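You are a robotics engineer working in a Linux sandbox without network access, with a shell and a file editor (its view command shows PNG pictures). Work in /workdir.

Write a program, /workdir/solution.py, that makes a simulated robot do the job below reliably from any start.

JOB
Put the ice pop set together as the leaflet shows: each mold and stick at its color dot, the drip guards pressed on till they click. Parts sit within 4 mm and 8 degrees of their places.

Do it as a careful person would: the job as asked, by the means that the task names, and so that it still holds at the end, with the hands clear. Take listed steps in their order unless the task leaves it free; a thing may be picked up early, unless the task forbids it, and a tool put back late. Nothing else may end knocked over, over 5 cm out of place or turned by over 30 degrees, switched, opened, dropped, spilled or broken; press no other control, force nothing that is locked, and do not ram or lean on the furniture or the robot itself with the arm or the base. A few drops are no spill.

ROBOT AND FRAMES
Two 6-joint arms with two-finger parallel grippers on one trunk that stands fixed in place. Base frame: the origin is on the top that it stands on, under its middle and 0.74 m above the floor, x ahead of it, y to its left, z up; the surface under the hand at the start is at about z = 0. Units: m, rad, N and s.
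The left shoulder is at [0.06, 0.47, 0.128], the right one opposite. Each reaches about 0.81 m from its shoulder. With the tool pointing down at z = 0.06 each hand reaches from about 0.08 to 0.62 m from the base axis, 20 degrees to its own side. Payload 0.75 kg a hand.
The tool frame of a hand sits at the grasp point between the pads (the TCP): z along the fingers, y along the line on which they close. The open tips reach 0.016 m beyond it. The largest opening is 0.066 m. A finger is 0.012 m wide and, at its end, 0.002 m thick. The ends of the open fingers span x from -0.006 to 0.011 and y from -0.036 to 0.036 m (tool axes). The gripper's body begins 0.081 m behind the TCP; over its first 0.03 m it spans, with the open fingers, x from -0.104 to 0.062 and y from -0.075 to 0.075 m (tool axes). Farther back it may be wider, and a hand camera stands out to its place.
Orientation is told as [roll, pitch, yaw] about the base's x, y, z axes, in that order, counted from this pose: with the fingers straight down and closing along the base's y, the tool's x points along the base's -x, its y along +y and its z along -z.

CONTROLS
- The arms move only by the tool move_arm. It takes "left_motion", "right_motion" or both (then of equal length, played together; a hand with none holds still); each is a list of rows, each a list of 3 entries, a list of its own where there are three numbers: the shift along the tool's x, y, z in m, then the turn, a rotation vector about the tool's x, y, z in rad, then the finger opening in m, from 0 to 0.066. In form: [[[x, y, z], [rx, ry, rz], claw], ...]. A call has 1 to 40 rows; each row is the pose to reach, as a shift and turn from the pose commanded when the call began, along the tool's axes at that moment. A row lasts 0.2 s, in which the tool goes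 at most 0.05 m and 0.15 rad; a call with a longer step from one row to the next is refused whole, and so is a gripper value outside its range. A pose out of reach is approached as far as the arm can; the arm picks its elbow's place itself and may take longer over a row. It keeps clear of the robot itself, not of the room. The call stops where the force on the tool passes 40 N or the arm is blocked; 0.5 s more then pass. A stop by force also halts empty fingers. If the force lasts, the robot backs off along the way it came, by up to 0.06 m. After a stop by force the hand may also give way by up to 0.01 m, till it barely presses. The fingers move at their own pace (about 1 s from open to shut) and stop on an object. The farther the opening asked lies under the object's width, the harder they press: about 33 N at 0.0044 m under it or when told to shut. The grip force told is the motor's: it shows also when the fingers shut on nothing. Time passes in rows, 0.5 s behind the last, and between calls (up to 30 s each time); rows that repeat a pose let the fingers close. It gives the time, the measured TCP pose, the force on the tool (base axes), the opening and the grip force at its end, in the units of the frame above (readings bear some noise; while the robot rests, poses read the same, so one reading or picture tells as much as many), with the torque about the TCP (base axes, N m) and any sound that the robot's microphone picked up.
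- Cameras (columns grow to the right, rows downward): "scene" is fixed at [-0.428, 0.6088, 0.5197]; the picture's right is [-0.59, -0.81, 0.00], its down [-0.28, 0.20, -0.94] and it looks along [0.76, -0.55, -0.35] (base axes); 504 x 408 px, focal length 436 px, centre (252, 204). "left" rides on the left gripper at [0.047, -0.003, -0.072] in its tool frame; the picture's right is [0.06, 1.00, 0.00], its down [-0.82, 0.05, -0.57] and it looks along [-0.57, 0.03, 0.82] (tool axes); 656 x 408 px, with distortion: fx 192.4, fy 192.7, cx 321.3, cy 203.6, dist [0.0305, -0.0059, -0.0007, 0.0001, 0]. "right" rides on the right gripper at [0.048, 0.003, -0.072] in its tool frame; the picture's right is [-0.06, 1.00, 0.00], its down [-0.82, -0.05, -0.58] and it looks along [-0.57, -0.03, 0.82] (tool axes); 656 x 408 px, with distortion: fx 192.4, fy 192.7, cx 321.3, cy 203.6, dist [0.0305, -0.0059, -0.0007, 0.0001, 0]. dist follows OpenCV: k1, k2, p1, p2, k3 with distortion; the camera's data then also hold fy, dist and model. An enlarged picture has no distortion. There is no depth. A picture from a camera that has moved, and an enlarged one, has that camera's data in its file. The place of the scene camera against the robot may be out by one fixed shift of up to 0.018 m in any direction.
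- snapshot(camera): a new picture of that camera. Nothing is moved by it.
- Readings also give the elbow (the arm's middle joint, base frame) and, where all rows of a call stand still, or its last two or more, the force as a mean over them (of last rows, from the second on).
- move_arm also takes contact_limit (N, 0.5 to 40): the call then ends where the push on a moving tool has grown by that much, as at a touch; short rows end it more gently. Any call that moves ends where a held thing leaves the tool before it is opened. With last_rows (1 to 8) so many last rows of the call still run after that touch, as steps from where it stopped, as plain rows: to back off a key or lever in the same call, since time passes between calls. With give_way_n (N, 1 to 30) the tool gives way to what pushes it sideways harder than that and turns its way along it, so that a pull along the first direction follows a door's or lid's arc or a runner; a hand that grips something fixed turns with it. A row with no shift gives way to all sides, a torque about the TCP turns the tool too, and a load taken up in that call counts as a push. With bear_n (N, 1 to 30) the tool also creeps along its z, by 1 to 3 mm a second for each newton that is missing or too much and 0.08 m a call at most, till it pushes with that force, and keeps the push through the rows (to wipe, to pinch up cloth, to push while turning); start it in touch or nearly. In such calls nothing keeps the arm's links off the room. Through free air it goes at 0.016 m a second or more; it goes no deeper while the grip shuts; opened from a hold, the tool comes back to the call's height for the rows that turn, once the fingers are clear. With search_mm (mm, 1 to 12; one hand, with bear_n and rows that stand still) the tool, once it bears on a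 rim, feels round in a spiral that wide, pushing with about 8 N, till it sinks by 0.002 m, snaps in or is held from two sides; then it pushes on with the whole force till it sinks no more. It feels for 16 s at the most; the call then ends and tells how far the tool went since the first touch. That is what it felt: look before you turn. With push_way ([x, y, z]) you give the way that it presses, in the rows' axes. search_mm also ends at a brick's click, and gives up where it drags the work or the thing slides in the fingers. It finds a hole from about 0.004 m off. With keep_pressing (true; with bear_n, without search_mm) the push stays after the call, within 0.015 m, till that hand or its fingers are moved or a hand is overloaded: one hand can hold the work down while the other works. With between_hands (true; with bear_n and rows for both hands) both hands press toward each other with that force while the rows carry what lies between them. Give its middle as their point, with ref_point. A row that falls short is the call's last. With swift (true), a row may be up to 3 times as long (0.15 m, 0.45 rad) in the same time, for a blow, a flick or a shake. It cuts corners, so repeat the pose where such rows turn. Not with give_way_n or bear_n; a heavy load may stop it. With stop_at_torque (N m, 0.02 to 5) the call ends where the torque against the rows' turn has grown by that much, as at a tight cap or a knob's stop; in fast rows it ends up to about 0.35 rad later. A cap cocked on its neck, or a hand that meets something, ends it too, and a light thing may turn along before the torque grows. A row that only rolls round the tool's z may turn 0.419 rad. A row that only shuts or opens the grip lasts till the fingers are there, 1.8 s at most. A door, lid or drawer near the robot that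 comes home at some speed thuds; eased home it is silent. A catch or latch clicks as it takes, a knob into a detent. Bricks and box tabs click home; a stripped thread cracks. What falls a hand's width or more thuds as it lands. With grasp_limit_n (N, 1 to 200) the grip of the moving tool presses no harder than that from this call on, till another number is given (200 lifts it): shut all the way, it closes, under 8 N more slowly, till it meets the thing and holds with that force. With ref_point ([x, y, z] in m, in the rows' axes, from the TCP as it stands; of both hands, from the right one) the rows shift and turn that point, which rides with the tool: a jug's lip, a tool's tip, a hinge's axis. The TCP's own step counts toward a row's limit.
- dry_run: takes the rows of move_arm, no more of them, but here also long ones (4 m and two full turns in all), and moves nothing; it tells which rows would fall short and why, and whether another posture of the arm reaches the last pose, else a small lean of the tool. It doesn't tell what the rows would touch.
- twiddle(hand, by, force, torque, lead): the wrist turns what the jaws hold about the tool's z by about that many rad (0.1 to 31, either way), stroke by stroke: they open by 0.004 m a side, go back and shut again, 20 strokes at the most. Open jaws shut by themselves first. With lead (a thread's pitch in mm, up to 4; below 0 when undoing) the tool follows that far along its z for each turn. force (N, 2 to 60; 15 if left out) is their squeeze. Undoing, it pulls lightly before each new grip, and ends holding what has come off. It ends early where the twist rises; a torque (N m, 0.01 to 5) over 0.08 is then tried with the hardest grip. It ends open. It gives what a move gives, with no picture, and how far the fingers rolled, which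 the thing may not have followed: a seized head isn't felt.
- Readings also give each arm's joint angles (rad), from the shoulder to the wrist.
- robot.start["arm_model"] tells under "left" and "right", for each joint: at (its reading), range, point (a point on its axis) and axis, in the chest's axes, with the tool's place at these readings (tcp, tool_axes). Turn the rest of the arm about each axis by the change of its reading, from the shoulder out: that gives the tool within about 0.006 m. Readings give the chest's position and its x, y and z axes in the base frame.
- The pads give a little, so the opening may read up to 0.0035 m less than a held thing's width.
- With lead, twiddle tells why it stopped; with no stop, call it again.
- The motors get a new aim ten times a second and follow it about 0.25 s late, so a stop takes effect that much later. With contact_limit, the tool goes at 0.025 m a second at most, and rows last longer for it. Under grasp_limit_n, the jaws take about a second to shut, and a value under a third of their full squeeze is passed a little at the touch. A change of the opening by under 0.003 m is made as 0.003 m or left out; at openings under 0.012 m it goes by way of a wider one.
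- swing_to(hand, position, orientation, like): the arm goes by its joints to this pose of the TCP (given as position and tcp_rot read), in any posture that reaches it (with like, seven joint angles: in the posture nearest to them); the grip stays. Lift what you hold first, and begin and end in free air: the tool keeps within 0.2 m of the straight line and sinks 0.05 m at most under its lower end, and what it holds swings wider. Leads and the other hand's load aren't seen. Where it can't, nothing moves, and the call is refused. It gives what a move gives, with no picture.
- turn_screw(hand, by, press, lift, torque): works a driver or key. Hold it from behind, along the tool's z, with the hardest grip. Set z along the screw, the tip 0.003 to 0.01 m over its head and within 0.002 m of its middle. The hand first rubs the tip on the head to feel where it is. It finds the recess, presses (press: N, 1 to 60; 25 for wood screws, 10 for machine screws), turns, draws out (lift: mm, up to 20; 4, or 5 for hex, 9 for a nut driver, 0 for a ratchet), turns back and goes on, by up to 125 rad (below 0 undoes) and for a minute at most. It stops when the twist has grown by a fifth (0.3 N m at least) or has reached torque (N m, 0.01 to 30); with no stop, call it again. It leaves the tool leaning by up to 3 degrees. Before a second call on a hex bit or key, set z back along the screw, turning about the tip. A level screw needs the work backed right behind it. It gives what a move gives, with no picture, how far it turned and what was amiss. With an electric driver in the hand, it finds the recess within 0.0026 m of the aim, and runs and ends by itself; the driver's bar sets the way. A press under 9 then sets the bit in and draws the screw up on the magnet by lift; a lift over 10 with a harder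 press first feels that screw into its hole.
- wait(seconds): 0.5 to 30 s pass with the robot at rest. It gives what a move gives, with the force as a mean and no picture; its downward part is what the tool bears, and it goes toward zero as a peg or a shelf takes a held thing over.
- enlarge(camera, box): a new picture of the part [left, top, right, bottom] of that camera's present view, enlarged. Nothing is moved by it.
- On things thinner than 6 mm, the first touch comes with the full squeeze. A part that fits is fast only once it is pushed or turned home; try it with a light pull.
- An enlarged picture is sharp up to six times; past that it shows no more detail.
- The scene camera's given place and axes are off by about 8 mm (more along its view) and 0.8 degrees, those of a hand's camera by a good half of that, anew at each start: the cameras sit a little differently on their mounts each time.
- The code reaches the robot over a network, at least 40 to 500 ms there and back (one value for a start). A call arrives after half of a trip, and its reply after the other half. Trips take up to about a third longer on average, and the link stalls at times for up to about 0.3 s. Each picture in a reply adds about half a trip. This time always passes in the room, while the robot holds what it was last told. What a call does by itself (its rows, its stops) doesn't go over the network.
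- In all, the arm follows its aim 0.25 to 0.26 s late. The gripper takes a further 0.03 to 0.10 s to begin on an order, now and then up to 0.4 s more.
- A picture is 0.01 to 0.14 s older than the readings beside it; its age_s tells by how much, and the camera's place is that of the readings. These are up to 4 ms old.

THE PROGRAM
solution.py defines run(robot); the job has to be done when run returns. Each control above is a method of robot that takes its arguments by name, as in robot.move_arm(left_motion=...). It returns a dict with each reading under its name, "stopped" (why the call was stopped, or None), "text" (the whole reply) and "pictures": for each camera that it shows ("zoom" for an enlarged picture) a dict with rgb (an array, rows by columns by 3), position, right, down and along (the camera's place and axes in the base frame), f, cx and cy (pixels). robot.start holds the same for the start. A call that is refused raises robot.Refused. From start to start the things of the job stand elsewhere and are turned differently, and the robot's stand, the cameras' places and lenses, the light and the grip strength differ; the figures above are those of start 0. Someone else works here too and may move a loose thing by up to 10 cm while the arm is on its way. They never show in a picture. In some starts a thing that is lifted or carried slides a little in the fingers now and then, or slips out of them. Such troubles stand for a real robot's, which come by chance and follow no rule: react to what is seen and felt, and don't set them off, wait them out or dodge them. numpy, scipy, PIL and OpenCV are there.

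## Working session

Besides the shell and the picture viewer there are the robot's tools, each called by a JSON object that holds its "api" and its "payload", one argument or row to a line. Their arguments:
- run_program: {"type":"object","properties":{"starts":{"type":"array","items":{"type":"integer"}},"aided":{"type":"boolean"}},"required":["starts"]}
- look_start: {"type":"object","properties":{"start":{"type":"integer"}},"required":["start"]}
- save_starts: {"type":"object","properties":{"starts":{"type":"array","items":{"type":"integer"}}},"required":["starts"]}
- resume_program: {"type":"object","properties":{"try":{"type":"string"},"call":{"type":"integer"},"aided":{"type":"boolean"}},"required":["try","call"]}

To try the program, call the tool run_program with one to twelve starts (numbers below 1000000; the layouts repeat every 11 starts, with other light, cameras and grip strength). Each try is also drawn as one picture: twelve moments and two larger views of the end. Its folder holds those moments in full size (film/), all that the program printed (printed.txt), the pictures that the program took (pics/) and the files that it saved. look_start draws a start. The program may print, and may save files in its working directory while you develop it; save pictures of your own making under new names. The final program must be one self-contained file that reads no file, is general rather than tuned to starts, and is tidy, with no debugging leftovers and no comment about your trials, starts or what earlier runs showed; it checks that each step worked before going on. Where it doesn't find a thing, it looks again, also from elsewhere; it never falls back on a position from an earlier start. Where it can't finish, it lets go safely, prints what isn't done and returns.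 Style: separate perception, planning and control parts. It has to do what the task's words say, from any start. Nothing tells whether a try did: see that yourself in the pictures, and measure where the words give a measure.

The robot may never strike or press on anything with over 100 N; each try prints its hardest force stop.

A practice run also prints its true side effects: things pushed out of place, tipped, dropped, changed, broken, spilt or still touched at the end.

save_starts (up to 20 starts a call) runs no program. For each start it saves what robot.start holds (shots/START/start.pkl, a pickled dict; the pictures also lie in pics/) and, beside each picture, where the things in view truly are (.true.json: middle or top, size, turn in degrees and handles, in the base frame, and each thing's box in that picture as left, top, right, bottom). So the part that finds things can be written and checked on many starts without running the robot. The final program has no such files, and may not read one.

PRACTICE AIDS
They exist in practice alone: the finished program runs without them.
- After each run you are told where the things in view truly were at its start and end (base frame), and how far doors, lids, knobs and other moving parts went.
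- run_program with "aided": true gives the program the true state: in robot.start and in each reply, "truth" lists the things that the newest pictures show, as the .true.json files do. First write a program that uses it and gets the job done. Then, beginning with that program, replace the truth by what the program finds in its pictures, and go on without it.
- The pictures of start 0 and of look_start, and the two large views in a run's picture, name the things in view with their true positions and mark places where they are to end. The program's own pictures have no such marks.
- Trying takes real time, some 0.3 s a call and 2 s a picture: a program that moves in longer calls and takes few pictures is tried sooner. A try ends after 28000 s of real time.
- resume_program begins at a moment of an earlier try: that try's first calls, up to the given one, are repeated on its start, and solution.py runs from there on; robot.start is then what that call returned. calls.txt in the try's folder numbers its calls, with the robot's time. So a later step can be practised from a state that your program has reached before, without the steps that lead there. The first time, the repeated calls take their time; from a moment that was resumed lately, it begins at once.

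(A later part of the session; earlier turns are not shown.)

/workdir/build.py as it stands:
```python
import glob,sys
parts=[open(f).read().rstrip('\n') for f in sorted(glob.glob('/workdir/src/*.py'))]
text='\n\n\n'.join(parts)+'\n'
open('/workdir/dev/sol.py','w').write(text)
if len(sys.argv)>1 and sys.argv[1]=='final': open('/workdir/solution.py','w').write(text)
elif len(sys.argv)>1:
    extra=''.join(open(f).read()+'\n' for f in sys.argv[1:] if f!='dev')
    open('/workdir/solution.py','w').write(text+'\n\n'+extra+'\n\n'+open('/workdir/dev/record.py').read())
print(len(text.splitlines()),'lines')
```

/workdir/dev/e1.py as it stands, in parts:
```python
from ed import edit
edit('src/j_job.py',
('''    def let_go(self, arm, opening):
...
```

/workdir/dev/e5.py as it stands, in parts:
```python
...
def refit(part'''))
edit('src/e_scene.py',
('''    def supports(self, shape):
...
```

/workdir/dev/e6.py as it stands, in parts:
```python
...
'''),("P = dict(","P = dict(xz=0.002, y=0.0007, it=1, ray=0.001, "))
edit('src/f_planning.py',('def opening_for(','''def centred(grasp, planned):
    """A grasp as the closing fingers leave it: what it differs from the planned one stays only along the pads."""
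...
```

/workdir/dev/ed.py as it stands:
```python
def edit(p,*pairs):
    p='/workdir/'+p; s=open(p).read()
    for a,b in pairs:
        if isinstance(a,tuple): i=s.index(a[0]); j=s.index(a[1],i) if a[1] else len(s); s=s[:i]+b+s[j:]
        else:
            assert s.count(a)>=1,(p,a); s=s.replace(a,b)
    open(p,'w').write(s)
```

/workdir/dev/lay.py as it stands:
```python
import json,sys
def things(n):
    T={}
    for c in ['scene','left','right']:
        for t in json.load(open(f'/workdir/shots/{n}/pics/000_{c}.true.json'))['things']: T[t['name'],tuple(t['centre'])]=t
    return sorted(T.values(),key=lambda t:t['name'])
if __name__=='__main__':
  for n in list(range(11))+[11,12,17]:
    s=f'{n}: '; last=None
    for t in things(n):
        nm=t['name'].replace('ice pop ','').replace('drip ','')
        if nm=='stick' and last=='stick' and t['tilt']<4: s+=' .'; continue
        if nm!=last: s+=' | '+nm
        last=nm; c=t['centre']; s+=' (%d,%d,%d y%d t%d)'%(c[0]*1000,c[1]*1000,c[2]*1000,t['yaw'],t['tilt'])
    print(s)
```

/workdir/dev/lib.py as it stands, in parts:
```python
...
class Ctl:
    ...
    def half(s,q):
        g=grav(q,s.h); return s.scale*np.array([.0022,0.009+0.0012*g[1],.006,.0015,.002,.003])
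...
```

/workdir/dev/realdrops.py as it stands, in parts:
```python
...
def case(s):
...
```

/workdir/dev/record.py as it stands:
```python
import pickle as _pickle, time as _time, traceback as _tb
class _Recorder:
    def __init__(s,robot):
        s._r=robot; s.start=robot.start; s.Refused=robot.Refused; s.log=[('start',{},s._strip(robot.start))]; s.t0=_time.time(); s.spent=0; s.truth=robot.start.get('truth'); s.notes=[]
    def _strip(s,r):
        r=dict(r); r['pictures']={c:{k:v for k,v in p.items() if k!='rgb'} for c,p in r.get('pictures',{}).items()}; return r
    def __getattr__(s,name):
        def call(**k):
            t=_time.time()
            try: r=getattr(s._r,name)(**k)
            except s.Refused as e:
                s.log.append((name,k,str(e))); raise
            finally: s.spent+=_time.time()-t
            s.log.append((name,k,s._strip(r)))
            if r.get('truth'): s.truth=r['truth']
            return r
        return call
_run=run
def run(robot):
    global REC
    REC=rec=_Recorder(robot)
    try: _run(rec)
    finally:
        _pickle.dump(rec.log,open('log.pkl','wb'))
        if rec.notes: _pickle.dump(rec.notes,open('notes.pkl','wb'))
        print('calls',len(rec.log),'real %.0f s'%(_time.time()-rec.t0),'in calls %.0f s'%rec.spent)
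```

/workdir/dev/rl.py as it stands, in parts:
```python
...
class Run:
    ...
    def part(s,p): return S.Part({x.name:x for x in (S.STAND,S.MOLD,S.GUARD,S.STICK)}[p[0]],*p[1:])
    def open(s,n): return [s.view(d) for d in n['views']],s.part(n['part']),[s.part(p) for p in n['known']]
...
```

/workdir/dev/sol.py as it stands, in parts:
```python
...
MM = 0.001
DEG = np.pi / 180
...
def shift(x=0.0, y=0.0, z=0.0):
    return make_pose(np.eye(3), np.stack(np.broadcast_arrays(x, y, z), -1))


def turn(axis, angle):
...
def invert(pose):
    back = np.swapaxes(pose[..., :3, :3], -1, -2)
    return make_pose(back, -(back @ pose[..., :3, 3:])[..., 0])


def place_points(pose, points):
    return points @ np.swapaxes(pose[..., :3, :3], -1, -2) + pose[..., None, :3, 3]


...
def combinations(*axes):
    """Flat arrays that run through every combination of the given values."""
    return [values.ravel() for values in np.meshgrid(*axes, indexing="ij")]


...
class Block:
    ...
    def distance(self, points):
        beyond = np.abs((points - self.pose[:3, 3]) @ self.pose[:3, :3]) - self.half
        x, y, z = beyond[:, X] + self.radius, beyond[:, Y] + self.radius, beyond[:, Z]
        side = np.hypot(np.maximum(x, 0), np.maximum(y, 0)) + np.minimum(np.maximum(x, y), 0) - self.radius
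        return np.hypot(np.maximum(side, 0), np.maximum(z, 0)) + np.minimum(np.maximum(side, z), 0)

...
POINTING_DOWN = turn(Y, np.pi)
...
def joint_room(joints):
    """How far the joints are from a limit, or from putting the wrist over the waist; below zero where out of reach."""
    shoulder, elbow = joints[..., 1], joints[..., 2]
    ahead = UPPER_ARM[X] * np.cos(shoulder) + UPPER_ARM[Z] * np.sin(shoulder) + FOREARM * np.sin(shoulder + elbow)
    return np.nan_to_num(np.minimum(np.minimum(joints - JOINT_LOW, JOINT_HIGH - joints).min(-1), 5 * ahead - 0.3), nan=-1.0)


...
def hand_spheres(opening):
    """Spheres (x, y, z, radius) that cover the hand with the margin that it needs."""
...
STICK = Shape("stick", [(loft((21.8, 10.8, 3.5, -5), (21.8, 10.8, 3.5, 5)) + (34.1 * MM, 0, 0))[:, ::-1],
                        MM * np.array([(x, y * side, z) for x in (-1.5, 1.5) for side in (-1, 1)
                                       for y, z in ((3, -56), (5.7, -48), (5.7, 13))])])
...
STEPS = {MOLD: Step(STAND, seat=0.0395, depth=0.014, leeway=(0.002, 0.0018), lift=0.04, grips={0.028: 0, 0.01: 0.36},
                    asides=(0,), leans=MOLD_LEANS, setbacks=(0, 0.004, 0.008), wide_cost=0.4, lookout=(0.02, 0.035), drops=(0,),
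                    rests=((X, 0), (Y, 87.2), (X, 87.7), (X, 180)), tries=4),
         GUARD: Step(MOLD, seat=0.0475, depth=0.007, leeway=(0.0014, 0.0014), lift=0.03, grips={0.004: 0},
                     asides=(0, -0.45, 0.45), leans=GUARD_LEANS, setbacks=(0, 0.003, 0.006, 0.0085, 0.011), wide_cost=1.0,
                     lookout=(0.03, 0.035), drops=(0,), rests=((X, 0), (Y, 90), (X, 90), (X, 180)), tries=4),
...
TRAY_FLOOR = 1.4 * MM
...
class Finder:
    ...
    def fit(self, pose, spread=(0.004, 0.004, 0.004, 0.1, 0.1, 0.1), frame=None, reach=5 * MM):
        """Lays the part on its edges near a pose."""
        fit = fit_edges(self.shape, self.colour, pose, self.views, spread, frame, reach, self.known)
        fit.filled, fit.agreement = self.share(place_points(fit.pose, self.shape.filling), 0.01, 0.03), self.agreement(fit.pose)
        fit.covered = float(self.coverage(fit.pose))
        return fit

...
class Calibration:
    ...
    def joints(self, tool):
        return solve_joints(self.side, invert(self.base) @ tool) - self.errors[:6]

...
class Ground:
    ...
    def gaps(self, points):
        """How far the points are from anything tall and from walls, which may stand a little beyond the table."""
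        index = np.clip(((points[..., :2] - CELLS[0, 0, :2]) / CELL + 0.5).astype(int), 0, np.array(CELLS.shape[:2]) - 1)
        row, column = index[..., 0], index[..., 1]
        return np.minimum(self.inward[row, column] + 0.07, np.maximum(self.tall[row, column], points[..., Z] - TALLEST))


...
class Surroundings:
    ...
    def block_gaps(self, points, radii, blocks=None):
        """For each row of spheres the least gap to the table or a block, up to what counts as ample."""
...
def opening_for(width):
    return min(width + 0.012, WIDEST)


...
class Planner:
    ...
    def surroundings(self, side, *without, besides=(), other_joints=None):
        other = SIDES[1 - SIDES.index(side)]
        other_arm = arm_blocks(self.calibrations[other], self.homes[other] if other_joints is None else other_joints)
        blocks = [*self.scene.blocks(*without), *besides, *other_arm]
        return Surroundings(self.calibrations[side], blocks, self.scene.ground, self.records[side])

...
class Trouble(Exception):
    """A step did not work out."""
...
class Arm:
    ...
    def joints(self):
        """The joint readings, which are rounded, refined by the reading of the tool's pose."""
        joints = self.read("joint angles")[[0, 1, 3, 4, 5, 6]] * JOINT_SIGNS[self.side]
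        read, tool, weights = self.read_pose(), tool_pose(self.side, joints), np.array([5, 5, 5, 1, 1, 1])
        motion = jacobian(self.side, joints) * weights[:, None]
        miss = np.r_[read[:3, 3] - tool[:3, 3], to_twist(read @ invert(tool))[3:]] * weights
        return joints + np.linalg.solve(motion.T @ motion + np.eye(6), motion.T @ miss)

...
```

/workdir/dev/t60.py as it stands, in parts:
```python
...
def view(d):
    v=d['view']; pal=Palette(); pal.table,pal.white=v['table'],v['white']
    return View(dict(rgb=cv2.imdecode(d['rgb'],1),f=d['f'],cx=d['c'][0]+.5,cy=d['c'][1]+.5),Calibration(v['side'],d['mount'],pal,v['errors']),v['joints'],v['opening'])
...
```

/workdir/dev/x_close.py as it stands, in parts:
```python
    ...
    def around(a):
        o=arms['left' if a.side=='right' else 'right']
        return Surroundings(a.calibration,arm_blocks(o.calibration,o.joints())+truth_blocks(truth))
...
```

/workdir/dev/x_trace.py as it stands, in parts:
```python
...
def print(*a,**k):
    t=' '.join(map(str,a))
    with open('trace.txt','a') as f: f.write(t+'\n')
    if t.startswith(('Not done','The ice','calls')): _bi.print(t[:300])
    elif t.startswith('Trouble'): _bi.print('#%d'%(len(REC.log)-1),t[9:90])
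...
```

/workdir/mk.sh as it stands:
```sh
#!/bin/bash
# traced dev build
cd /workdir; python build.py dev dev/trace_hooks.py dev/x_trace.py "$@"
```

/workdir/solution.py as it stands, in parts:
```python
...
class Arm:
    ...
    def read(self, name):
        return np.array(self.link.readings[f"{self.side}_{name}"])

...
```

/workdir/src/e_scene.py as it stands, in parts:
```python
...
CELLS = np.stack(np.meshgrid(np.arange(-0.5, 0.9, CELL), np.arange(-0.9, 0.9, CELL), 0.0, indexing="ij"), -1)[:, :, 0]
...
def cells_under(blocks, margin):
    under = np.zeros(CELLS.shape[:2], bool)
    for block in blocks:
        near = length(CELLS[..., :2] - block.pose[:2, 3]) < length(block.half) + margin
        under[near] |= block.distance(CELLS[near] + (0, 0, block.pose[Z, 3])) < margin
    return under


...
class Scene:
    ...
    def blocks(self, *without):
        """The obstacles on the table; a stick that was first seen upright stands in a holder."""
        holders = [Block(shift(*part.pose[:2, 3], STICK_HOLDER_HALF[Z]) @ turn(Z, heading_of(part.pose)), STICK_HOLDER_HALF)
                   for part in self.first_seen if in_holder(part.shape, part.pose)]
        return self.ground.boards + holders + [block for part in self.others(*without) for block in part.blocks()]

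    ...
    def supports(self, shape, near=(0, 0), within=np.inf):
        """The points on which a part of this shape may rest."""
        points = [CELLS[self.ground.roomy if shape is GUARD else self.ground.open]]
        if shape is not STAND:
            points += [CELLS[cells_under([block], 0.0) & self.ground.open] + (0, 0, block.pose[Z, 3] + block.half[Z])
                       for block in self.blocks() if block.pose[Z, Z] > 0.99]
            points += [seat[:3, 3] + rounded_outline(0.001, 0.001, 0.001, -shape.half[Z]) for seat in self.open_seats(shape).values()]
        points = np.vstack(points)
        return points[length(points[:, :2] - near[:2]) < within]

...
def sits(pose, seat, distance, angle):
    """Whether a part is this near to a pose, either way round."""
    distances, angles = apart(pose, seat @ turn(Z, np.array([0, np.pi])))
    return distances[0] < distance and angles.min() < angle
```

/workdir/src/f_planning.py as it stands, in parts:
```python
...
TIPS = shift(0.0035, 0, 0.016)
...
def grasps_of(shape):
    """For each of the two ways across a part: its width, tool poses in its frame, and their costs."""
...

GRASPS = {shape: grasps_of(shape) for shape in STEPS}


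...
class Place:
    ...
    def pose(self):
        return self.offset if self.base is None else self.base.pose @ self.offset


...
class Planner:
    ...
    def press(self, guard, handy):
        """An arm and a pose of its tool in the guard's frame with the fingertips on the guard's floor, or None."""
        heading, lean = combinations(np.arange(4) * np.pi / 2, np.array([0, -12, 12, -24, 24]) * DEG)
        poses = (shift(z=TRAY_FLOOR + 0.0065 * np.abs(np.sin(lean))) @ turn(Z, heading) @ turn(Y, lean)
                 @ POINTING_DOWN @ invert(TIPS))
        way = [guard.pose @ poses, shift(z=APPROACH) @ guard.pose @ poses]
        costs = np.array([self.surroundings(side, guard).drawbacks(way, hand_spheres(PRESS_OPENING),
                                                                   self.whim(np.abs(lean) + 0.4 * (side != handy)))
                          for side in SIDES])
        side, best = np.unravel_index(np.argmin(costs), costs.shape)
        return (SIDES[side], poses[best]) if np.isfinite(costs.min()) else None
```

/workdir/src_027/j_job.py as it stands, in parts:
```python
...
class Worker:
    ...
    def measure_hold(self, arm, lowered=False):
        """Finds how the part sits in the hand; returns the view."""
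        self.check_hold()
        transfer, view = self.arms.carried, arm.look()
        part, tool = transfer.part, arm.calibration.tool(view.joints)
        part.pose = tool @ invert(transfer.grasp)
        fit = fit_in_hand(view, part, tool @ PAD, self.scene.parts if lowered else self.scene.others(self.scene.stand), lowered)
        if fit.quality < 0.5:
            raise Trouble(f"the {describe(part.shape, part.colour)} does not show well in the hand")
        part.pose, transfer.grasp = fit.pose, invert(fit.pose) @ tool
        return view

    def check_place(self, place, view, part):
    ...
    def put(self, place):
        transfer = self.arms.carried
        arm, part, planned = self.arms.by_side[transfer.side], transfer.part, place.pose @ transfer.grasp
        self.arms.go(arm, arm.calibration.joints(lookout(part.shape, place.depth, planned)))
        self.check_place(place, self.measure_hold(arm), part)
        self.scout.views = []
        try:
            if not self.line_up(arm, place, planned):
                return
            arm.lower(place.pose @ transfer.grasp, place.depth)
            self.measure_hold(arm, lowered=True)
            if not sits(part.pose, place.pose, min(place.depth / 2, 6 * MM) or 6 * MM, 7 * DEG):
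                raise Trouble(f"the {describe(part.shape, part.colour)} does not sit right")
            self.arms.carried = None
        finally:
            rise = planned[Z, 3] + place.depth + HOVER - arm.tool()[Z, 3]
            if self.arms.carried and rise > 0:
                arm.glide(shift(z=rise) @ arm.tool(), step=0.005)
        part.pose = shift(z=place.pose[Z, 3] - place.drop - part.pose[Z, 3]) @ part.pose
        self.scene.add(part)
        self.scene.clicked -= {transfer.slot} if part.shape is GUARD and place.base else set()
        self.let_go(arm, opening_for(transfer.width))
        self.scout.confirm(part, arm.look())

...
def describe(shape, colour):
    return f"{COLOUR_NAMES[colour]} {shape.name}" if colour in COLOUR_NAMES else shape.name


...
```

```bash
cd /workdir/dev; export OMP_NUM_THREADS=1 OPENBLAS_NUM_THREADS=1; cp -r ../src ../src_029; python - <<'E'
from ed import edit
edit('src/f_planning.py',
("""GRASPS = {shape: grasps_of(shape) for shape in STEPS}
""",'''def tips_down(height, heading, lean):
    """Poses of the tool with the lower corner of its fingertips at a height."""
    return shift(z=height + 0.0065 * np.abs(np.sin(lean))) @ turn(Z, heading) @ turn(Y, lean) @ POINTING_DOWN @ invert(TIPS)


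def tight_grasps():
    """The like for a stick that lies flat beside something: across its blade, and from end to end of its handle."""
    for width, places, tips, heading in ((0.0114, (0.002, -0.012, -0.028, -0.042), -0.003, 0.0),
                                         (0.0436, (0.0341,), 0.0018, np.pi / 2)):
        place, flip, lean = combinations(places, (0, np.pi), np.array([0, -12, 12, -25, 25, -40, 40]) * DEG)
        yield width, shift(z=place) @ turn(Y, -np.pi / 2) @ tips_down(tips, heading + flip, lean), 3 + 2 * np.abs(lean)


GRASPS = {shape: grasps_of(shape) for shape in STEPS}
GRASPS[STICK] += tight_grasps()
'''),
("""        poses = (shift(z=TRAY_FLOOR + 0.0065 * np.abs(np.sin(lean))) @ turn(Z, heading) @ turn(Y, lean)
                 @ POINTING_DOWN @ invert(TIPS))
""","""        poses = tips_down(TRAY_FLOOR, heading, lean)
"""))
edit('src/e_scene.py',
("""            points += [CELLS[cells_under([block], 0.0) & self.ground.open] + (0, 0, block.pose[Z, 3] + block.half[Z])
                       for block in self.blocks() if block.pose[Z, Z] > 0.99]
""","""            blocks = self.blocks()
            tops = np.vstack([CELLS[cells_under([block], 0.0) & self.ground.open] + (0, 0, block.pose[Z, 3] + block.half[Z])
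                              for block in blocks if block.pose[Z, Z] > 0.99])
            points += [tops[np.min([block.distance(tops + (0, 0, 2 * MM)) for block in blocks], 0) > 0]]
"""))
E
cd ..; python build.py; cd dev; python realdrops.py; python drops.py stick 6 | grep -E "FAIL|RESULT"
```

```text
2388 lines
0 [ 0. -1.  0.] [ 223. -202.    5.] can grip True (True, ['-x 9 (15s)', 'seat 5 (2s)'])
1 [1. 0. 0.] [ 428. -434.    5.] can grip False (False, ['none'])
2 [ 0. -0.  0.] [ 409. -338.   13.] can grip True (True, ['-x 16 (14s)', 'seat 7 (12s)'])
4 [-0.  1.  0.] [ 420. -366.    7.] can grip True (True, ['-x 16 (12s)', 'seat 5 (3s)'])
7 [0. 1. 0.] [ 264. -197.    6.] can grip True (True, ['-x 11 (14s)', 'seat 6 (2s)'])
8 [-1.  0.  0.] [ 336. -474.    8.] can grip True (True, ['-x 15 (15s)', 'seat 7 (2s)'])
10 [-4.  1.  0.] [ 283. -130.    6.] can grip True (True, ['-x 12 (14s)', 'seat 5 (3s)'])
Still running in the background as job /tmp/bash_jobs.1000/bc7b2c7a3adc (pid 16840).
```

```bash
cd /workdir/dev; python - <<'E'
from ed import edit
edit('src/e_scene.py',
("""            blocks = self.blocks()
            tops = np.vstack([CELLS[cells_under([block], 0.0) & self.ground.open] + (0, 0, block.pose[Z, 3] + block.half[Z])
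                              for block in blocks if block.pose[Z, Z] > 0.99])
            points += [tops[np.min([block.distance(tops + (0, 0, 2 * MM)) for block in blocks], 0) > 0]]
""","""            uppermost = [max(part.blocks(), key=lambda block: block.pose[Z, 3]) for part in self.parts]
            points += [CELLS[cells_under([block], 0.0) & self.ground.open] + (0, 0, block.pose[Z, 3] + block.half[Z])
                       for block in self.blocks(*self.parts) + uppermost if block.pose[Z, Z] > 0.99]
"""))
edit('src/j_job.py',
("""        if fit.quality < 0.5:
            raise Trouble(f"the {describe(part.shape, part.colour)} does not show well in the hand")
        part.pose, transfer.grasp = fit.pose, invert(fit.pose) @ tool
        return view
""","""        if fit.quality > 0.5:
            part.pose, transfer.grasp = fit.pose, invert(fit.pose) @ tool
        elif transfer.rest is None:
            raise Trouble(f"the {describe(part.shape, part.colour)} does not show well in the hand")
        return view
"""),
('''"""Finds how the part sits in the hand; returns the view."""''','''"""Finds how the part sits in the hand, which has to succeed if it is bound for its seat; returns the view."""'''),
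("""            if not sits(part.pose, place.pose, min(place.depth / 2, 6 * MM) or 6 * MM, 7 * DEG):
""","""            if place.base and not sits(part.pose, place.pose, min(place.depth / 2, 6 * MM), 7 * DEG):
"""))
E
cat /tmp/bash_jobs.1000/bc7b2c7a3adc/stdout
```

```text
2388 lines
0 [ 0. -1.  0.] [ 223. -202.    5.] can grip True (True, ['-x 9 (15s)', 'seat 5 (2s)'])
1 [1. 0. 0.] [ 428. -434.    5.] can grip False (False, ['none'])
2 [ 0. -0.  0.] [ 409. -338.   13.] can grip True (True, ['-x 16 (14s)', 'seat 7 (12s)'])
4 [-0.  1.  0.] [ 420. -366.    7.] can grip True (True, ['-x 16 (12s)', 'seat 5 (3s)'])
7 [0. 1. 0.] [ 264. -197.    6.] can grip True (True, ['-x 11 (14s)', 'seat 6 (2s)'])
8 [-1.  0.  0.] [ 336. -474.    8.] can grip True (True, ['-x 15 (15s)', 'seat 7 (2s)'])
10 [-4.  1.  0.] [ 283. -130.    6.] can grip True (True, ['-x 12 (14s)', 'seat 5 (3s)'])
```

```bash
tail -8 /tmp/bash_jobs.1000/bc7b2c7a3adc/stdout; cd /workdir; python build.py
```

```text
1 [1. 0. 0.] [ 428. -434.    5.] can grip False (False, ['none'])
2 [ 0. -0.  0.] [ 409. -338.   13.] can grip True (True, ['-x 16 (14s)', 'seat 7 (12s)'])
4 [-0.  1.  0.] [ 420. -366.    7.] can grip True (True, ['-x 16 (12s)', 'seat 5 (3s)'])
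7 [0. 1. 0.] [ 264. -197.    6.] can grip True (True, ['-x 11 (14s)', 'seat 6 (2s)'])
8 [-1.  0.  0.] [ 336. -474.    8.] can grip True (True, ['-x 15 (15s)', 'seat 7 (2s)'])
10 [-4.  1.  0.] [ 283. -130.    6.] can grip True (True, ['-x 12 (14s)', 'seat 5 (3s)'])
FAIL 8 0 -x [ 228 -186    5] none
RESULT stick 65 66
2388 lines
```

```bash
cd /workdir/dev; export OMP_NUM_THREADS=1 OPENBLAS_NUM_THREADS=1; cat > t102.py <<'E'
import realdrops,numpy as np,sol as S
from sol import *
job,part,d=realdrops.case(1); around=job.planner.surroundings('right',part)
print('tall gap at stick',job.scene.ground.gaps(place_points(part.pose,np.array([(0,0,.034),(0,0,0),(0,0,-.04)]))))
for width,place,tips,heading in ((.0114,.002,-.003,0),(.0114,-.042,-.003,0),(.0436,.0341,.0018,np.pi/2),(.0216,.034,-.003,0)):
  for flip in (0,np.pi):
    lean=np.arange(-48,49,6)*DEG; T=part.pose@shift(z=place)@turn(Y,-np.pi/2)@tips_down(tips,heading+flip,lean); sp=hand_spheres(opening_for(width))
    H=place_points(T,sp[:,:3]); q=around.calibration.joints(T)
    print(width,place,flip>0,'\n ground',np.round(1e3*(around.ground.gaps(H)-sp[:,3]).min(-1)),'\n blocks',np.round(1e3*around.block_gaps(H,sp[:,3])),'\n room',np.round(joint_room(q),1))
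E
python t102.py
```

```text
tall gap at stick [0.055 0.049 0.044]
0.0114 0.002 False 
 ground [-49. -47. -47. -47. -42. -42. -42. -38. -37. -37. -32. -32. -32. -27. -27. -27. -27.] 
 blocks [  0.   0.   0.   0.   0.   0.   0.   0.   0.   1.   1.   1.   1.   1.   1.   1. -15.] 
 room [0.5 0.5 0.6 0.6 0.7 0.7 0.7 0.6 0.6 0.5 0.5 0.6 0.6 0.6 0.7 0.7 0.8]
0.0114 0.002 True 
 ground [-27. -27. -27. -32. -32. -32. -32. -37. -37. -37. -42. -42. -47. -47. -47. -47. -47.] 
 blocks [  0.   1.   1.   1.   1.   1.   1.   1.   0.   0.   0.   0.   0.   0.   0.  -1. -18.] 
 room [0.6 0.7 0.7 0.6 0.6 0.6 0.5 0.6 0.6 0.6 0.7 0.7 0.8 0.8 0.7 0.7 0.6]
0.0114 -0.042 False 
 ground [-47. -47. -47. -47. -47. -47. -47. -47. -42. -42. -42. -38. -37. -37. -32. -32. -32.] 
 blocks [  0.   0.   0.   0.   0.   0.   0.   0.   0.   0.   0.   0.   0.   0.   0.   0. -16.] 
 room [0.5 0.5 0.6 0.6 0.7 0.7 0.7 0.7 0.6 0.6 0.5 0.5 0.5 0.6 0.6 0.7 0.7]
0.0114 -0.042 True 
 ground [-32. -32. -37. -37. -38. -42. -42. -42. -47. -47. -47. -49. -47. -47. -47. -47. -49.] 
 blocks [  0.   0.   0.   0.   0.   0.   0.   0.   0.   0.   0.   0.   0.   0.   0.  -2. -18.] 
 room [0.6 0.7 0.6 0.6 0.5 0.5 0.5 0.6 0.6 0.7 0.7 0.8 0.7 0.7 0.6 0.6 0.5]
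0.0436 0.0341 False 
 ground [ 47.  33.  18.   3. -22. -37. -52. -53. -52. -53. -52. -53. -63. -69. -75. -82. -88.] 
 blocks [-1. -3.  2.  6.  6.  6.  6.  6.  6.  6.  6.  6.  6.  6.  6.  6. -7.] 
 room [-0.7 -0.4 -0.1 -0.1  0.   0.2  0.3  0.5  0.6  0.7  0.8  0.8  0.7  0.6  0.5  0.4  0.2]
0.0436 0.0341 True 
 ground [-84. -70. -62. -56. -53. -48. -32. -22.  -7.   3.  13.  23.  33.  43.  45.  47.  47.] 
 blocks [  6.   6.   6.   6.   6.   6.   6.   6.   6.   6.   6.   6.   6.   4.   1.  -6. -15.] 
 room [-0.1 -0.1 -0.1 -0.1 -0.1 -0.1 -0.1 -0.  -0.   0.   0.1  0.2  0.  -0.1 -0.1 -0.5 -0.7]
0.0216 0.034 False 
 ground [-47. -42. -42. -42. -38. -37. -37. -32. -32. -32. -27. -27. -27. -22. -22. -22. -22.] 
 blocks [ -1.  -1.  -1.  -1.  -1.  -0.   0.   0.   0.   0.   0.  -0.  -0.  -0.   0.   0. -15.] 
 room [0.5 0.6 0.6 0.7 0.8 0.7 0.6 0.6 0.6 0.6 0.6 0.6 0.6 0.7 0.7 0.8 0.8]
0.0216 0.034 True 
 ground [-22. -22. -22. -27. -27. -27. -27. -32. -32. -32. -37. -37. -42. -42. -42. -42. -47.] 
 blocks [  0.   0.   0.  -0.  -0.  -0.   0.   0.   0.  -0.   0.  -0.  -1.  -1.  -1.  -1. -18.] 
 room [0.5 0.6 0.7 0.7 0.6 0.6 0.6 0.6 0.6 0.6 0.6 0.7 0.8 0.8 0.7 0.7 0.6]
```

```bash
cd /workdir/dev; export OMP_NUM_THREADS=1 OPENBLAS_NUM_THREADS=1; python - <<'E'
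from ed import edit
edit('src/f_planning.py',
("""    for width, places, tips, heading in ((0.0114, (0.002, -0.012, -0.028, -0.042), -0.003, 0.0),
                                         (0.0436, (0.0341,), 0.0018, np.pi / 2)):
        place, flip, lean = combinations(places, (0, np.pi), np.array([0, -12, 12, -25, 25, -40, 40]) * DEG)
""","""    for width, places, tips, heading in ((0.0114, (0.002, -0.02, -0.042), -0.003, 0.0), (0.0436, (0.0341,), 0.0018, np.pi / 2)):
        place, flip, lean = combinations(places, (0, np.pi), np.arange(-40, 41, 8) * DEG)
"""))
E
cd ..; python build.py; cd dev; python realdrops.py; for s in 3 5 9 11 6; do echo "== $s"; grep -A200 "INJECTED drop of .* stick" ../runs/029_start$s/trace.txt | grep -E "plan|identify|Trouble" | cut -c1-130; done
```

```text
2387 lines
0 [ 0. -1.  0.] [ 223. -202.    5.] can grip True (True, ['-x 9 (15s)', 'seat 5 (2s)'])
1 [1. 0. 0.] [ 428. -434.    5.] can grip True (True, ['-x 9 (14s)', 'seat 5 (3s)'])
2 [ 0. -0.  0.] [ 409. -338.   13.] can grip True (True, ['-x 13 (14s)', 'seat 7 (2s)'])
4 [-0.  1.  0.] [ 420. -366.    7.] can grip True (True, ['-x 13 (15s)', 'seat 5 (3s)'])
7 [0. 1. 0.] [ 264. -197.    6.] can grip True (True, ['-x 10 (16s)', 'seat 6 (2s)'])
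8 [-1.  0.  0.] [ 336. -474.    8.] can grip True (True, ['-x 14 (16s)', 'seat 7 (2s)'])
10 [-4.  1.  0.] [ 283. -130.    6.] can grip True (True, ['-x 14 (14s)', 'seat 5 (3s)'])
== 3
Trouble: INJECTED drop of green stick row 6/18 at [ 0.294 -0.108  0.237]
Trouble: the right arm stopped: the held thing left the tool.
Trouble: the green stick slipped out.
1294 #501 identify green stick at 222 -27 11: 263 -87 18 tilt 76 q0.89 f0.95 a0.76 c0.95 n183 views 2 (2.5s)
1294 #501 plan green stick slot 2 right w10 grasp-tilt 110 cost 4.6 via 110 -180 11 (8.6s)
1348 #521 plan green stick slot 2 right w10 grasp-tilt 58 cost 2.9  
== 5
Trouble: INJECTED drop of red stick row 2/19 at [ 0.356 -0.298  0.209]
Trouble: the right arm stopped: the held thing left the tool.
Trouble: the red stick slipped out.
1041 #482 identify red stick at 221 -222 11: 221 -222 13 tilt 91 q0.88 f1.00 a0.85 c0.94 n217 views 2 (2.8s)
1041 #482 plan green stick slot 2 right w10 grasp-tilt 12 cost 0.5  
1091 #505 plan red stick slot 0 right w22 grasp-tilt 53 cost 9.1  (6.8s)
== 9
Trouble: INJECTED drop of red stick row 5/17 at [ 0.34  -0.261  0.265]
Trouble: the right arm stopped: the held thing left the tool.
Trouble: the red stick slipped out.
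 896 #397 identify red stick at 281 -260 11: 278 -261 18 tilt 89 q0.87 f0.99 a0.85 c0.96 n241 views 2 (5.7s)
 896 #397 plan orange stick slot 1 right w10 grasp-tilt 20 cost 1.3  (4.5s)
 949 #419 plan red stick slot 0 right w10 grasp-tilt 58 cost 2.7  (6.4s)
 996 #443 plan blue stick slot 3 right w10 grasp-tilt 20 cost 0.9  (2.3s)
1043 #467 plan green stick slot 2 right w10 grasp-tilt 20 cost 0.9  (2.4s)
== 11
Trouble: INJECTED drop of orange stick row 7/19 at [ 0.357 -0.269  0.256]
Trouble: the right arm stopped: the held thing left the tool.
Trouble: the orange stick slipped out.
1678 #634 identify orange stick at 323 -312 11: 318 -312 12 tilt 91 q0.64 f0.80 a0.68 c0.95 n159 views 2 (3.0s)
1686 #636 identify orange stick at 282 -364 11: 318 -312 13 tilt 90 q0.69 f0.87 a0.77 c0.97 n265 views 3 (4.3s)
1686 #636 plan orange stick slot 1 right w22 grasp-tilt 90 cost 7.3 via 40 -200 5 (9.6s)
1749 #658 plan orange stick slot 1 right w22 grasp-tilt 58 cost 4.7  
== 6
Trouble: INJECTED drop of red stick row 8/23 at [ 0.27  -0.117  0.302]
Trouble: the right arm stopped: the held thing left the tool.
Trouble: the red stick slipped out.
1309 #584 identify red stick at 231 -100 5: 232 -102 8 tilt 90 q0.82 f0.99 a0.84 c0.91 n190 views 2 (3.1s)
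1309 #584 plan green stick slot 2 right w10 grasp-tilt 20 cost 1.4  (2.4s)
1359 #607 plan blue stick slot 3 right w10 grasp-tilt 20 cost 0.7  (1.6s)
1400 #629 plan orange stick slot 1 right w10 grasp-tilt 20 cost 0.7  
1445 #653 plan red stick slot 0 right w22 grasp-tilt 110 cost 7.1 via 180 55 5 (6.7s)
1492 #675 plan red stick slot 0 left w22 grasp-tilt 58 cost 4.8  
```

```bash
cd /workdir; ./mk.sh dev/x_drop.py; python -c "import ast;ast.parse(open('solution.py').read())"; cd dev; export OMP_NUM_THREADS=1 OPENBLAS_NUM_THREADS=1; timeout 560 python sim.py 0 > out/n0.txt 2>&1; grep -E "Trouble|RESULT|Error|Not done" out/n0.txt | cut -c1-200
```

```text
2387 lines
RESULT good 12/12 clock 1054 pics 115 calls 297 hits {'left load table': np.float64(-0.4), 'right load table': np.float64(-0.5)} real 150 s (sim 20)
```

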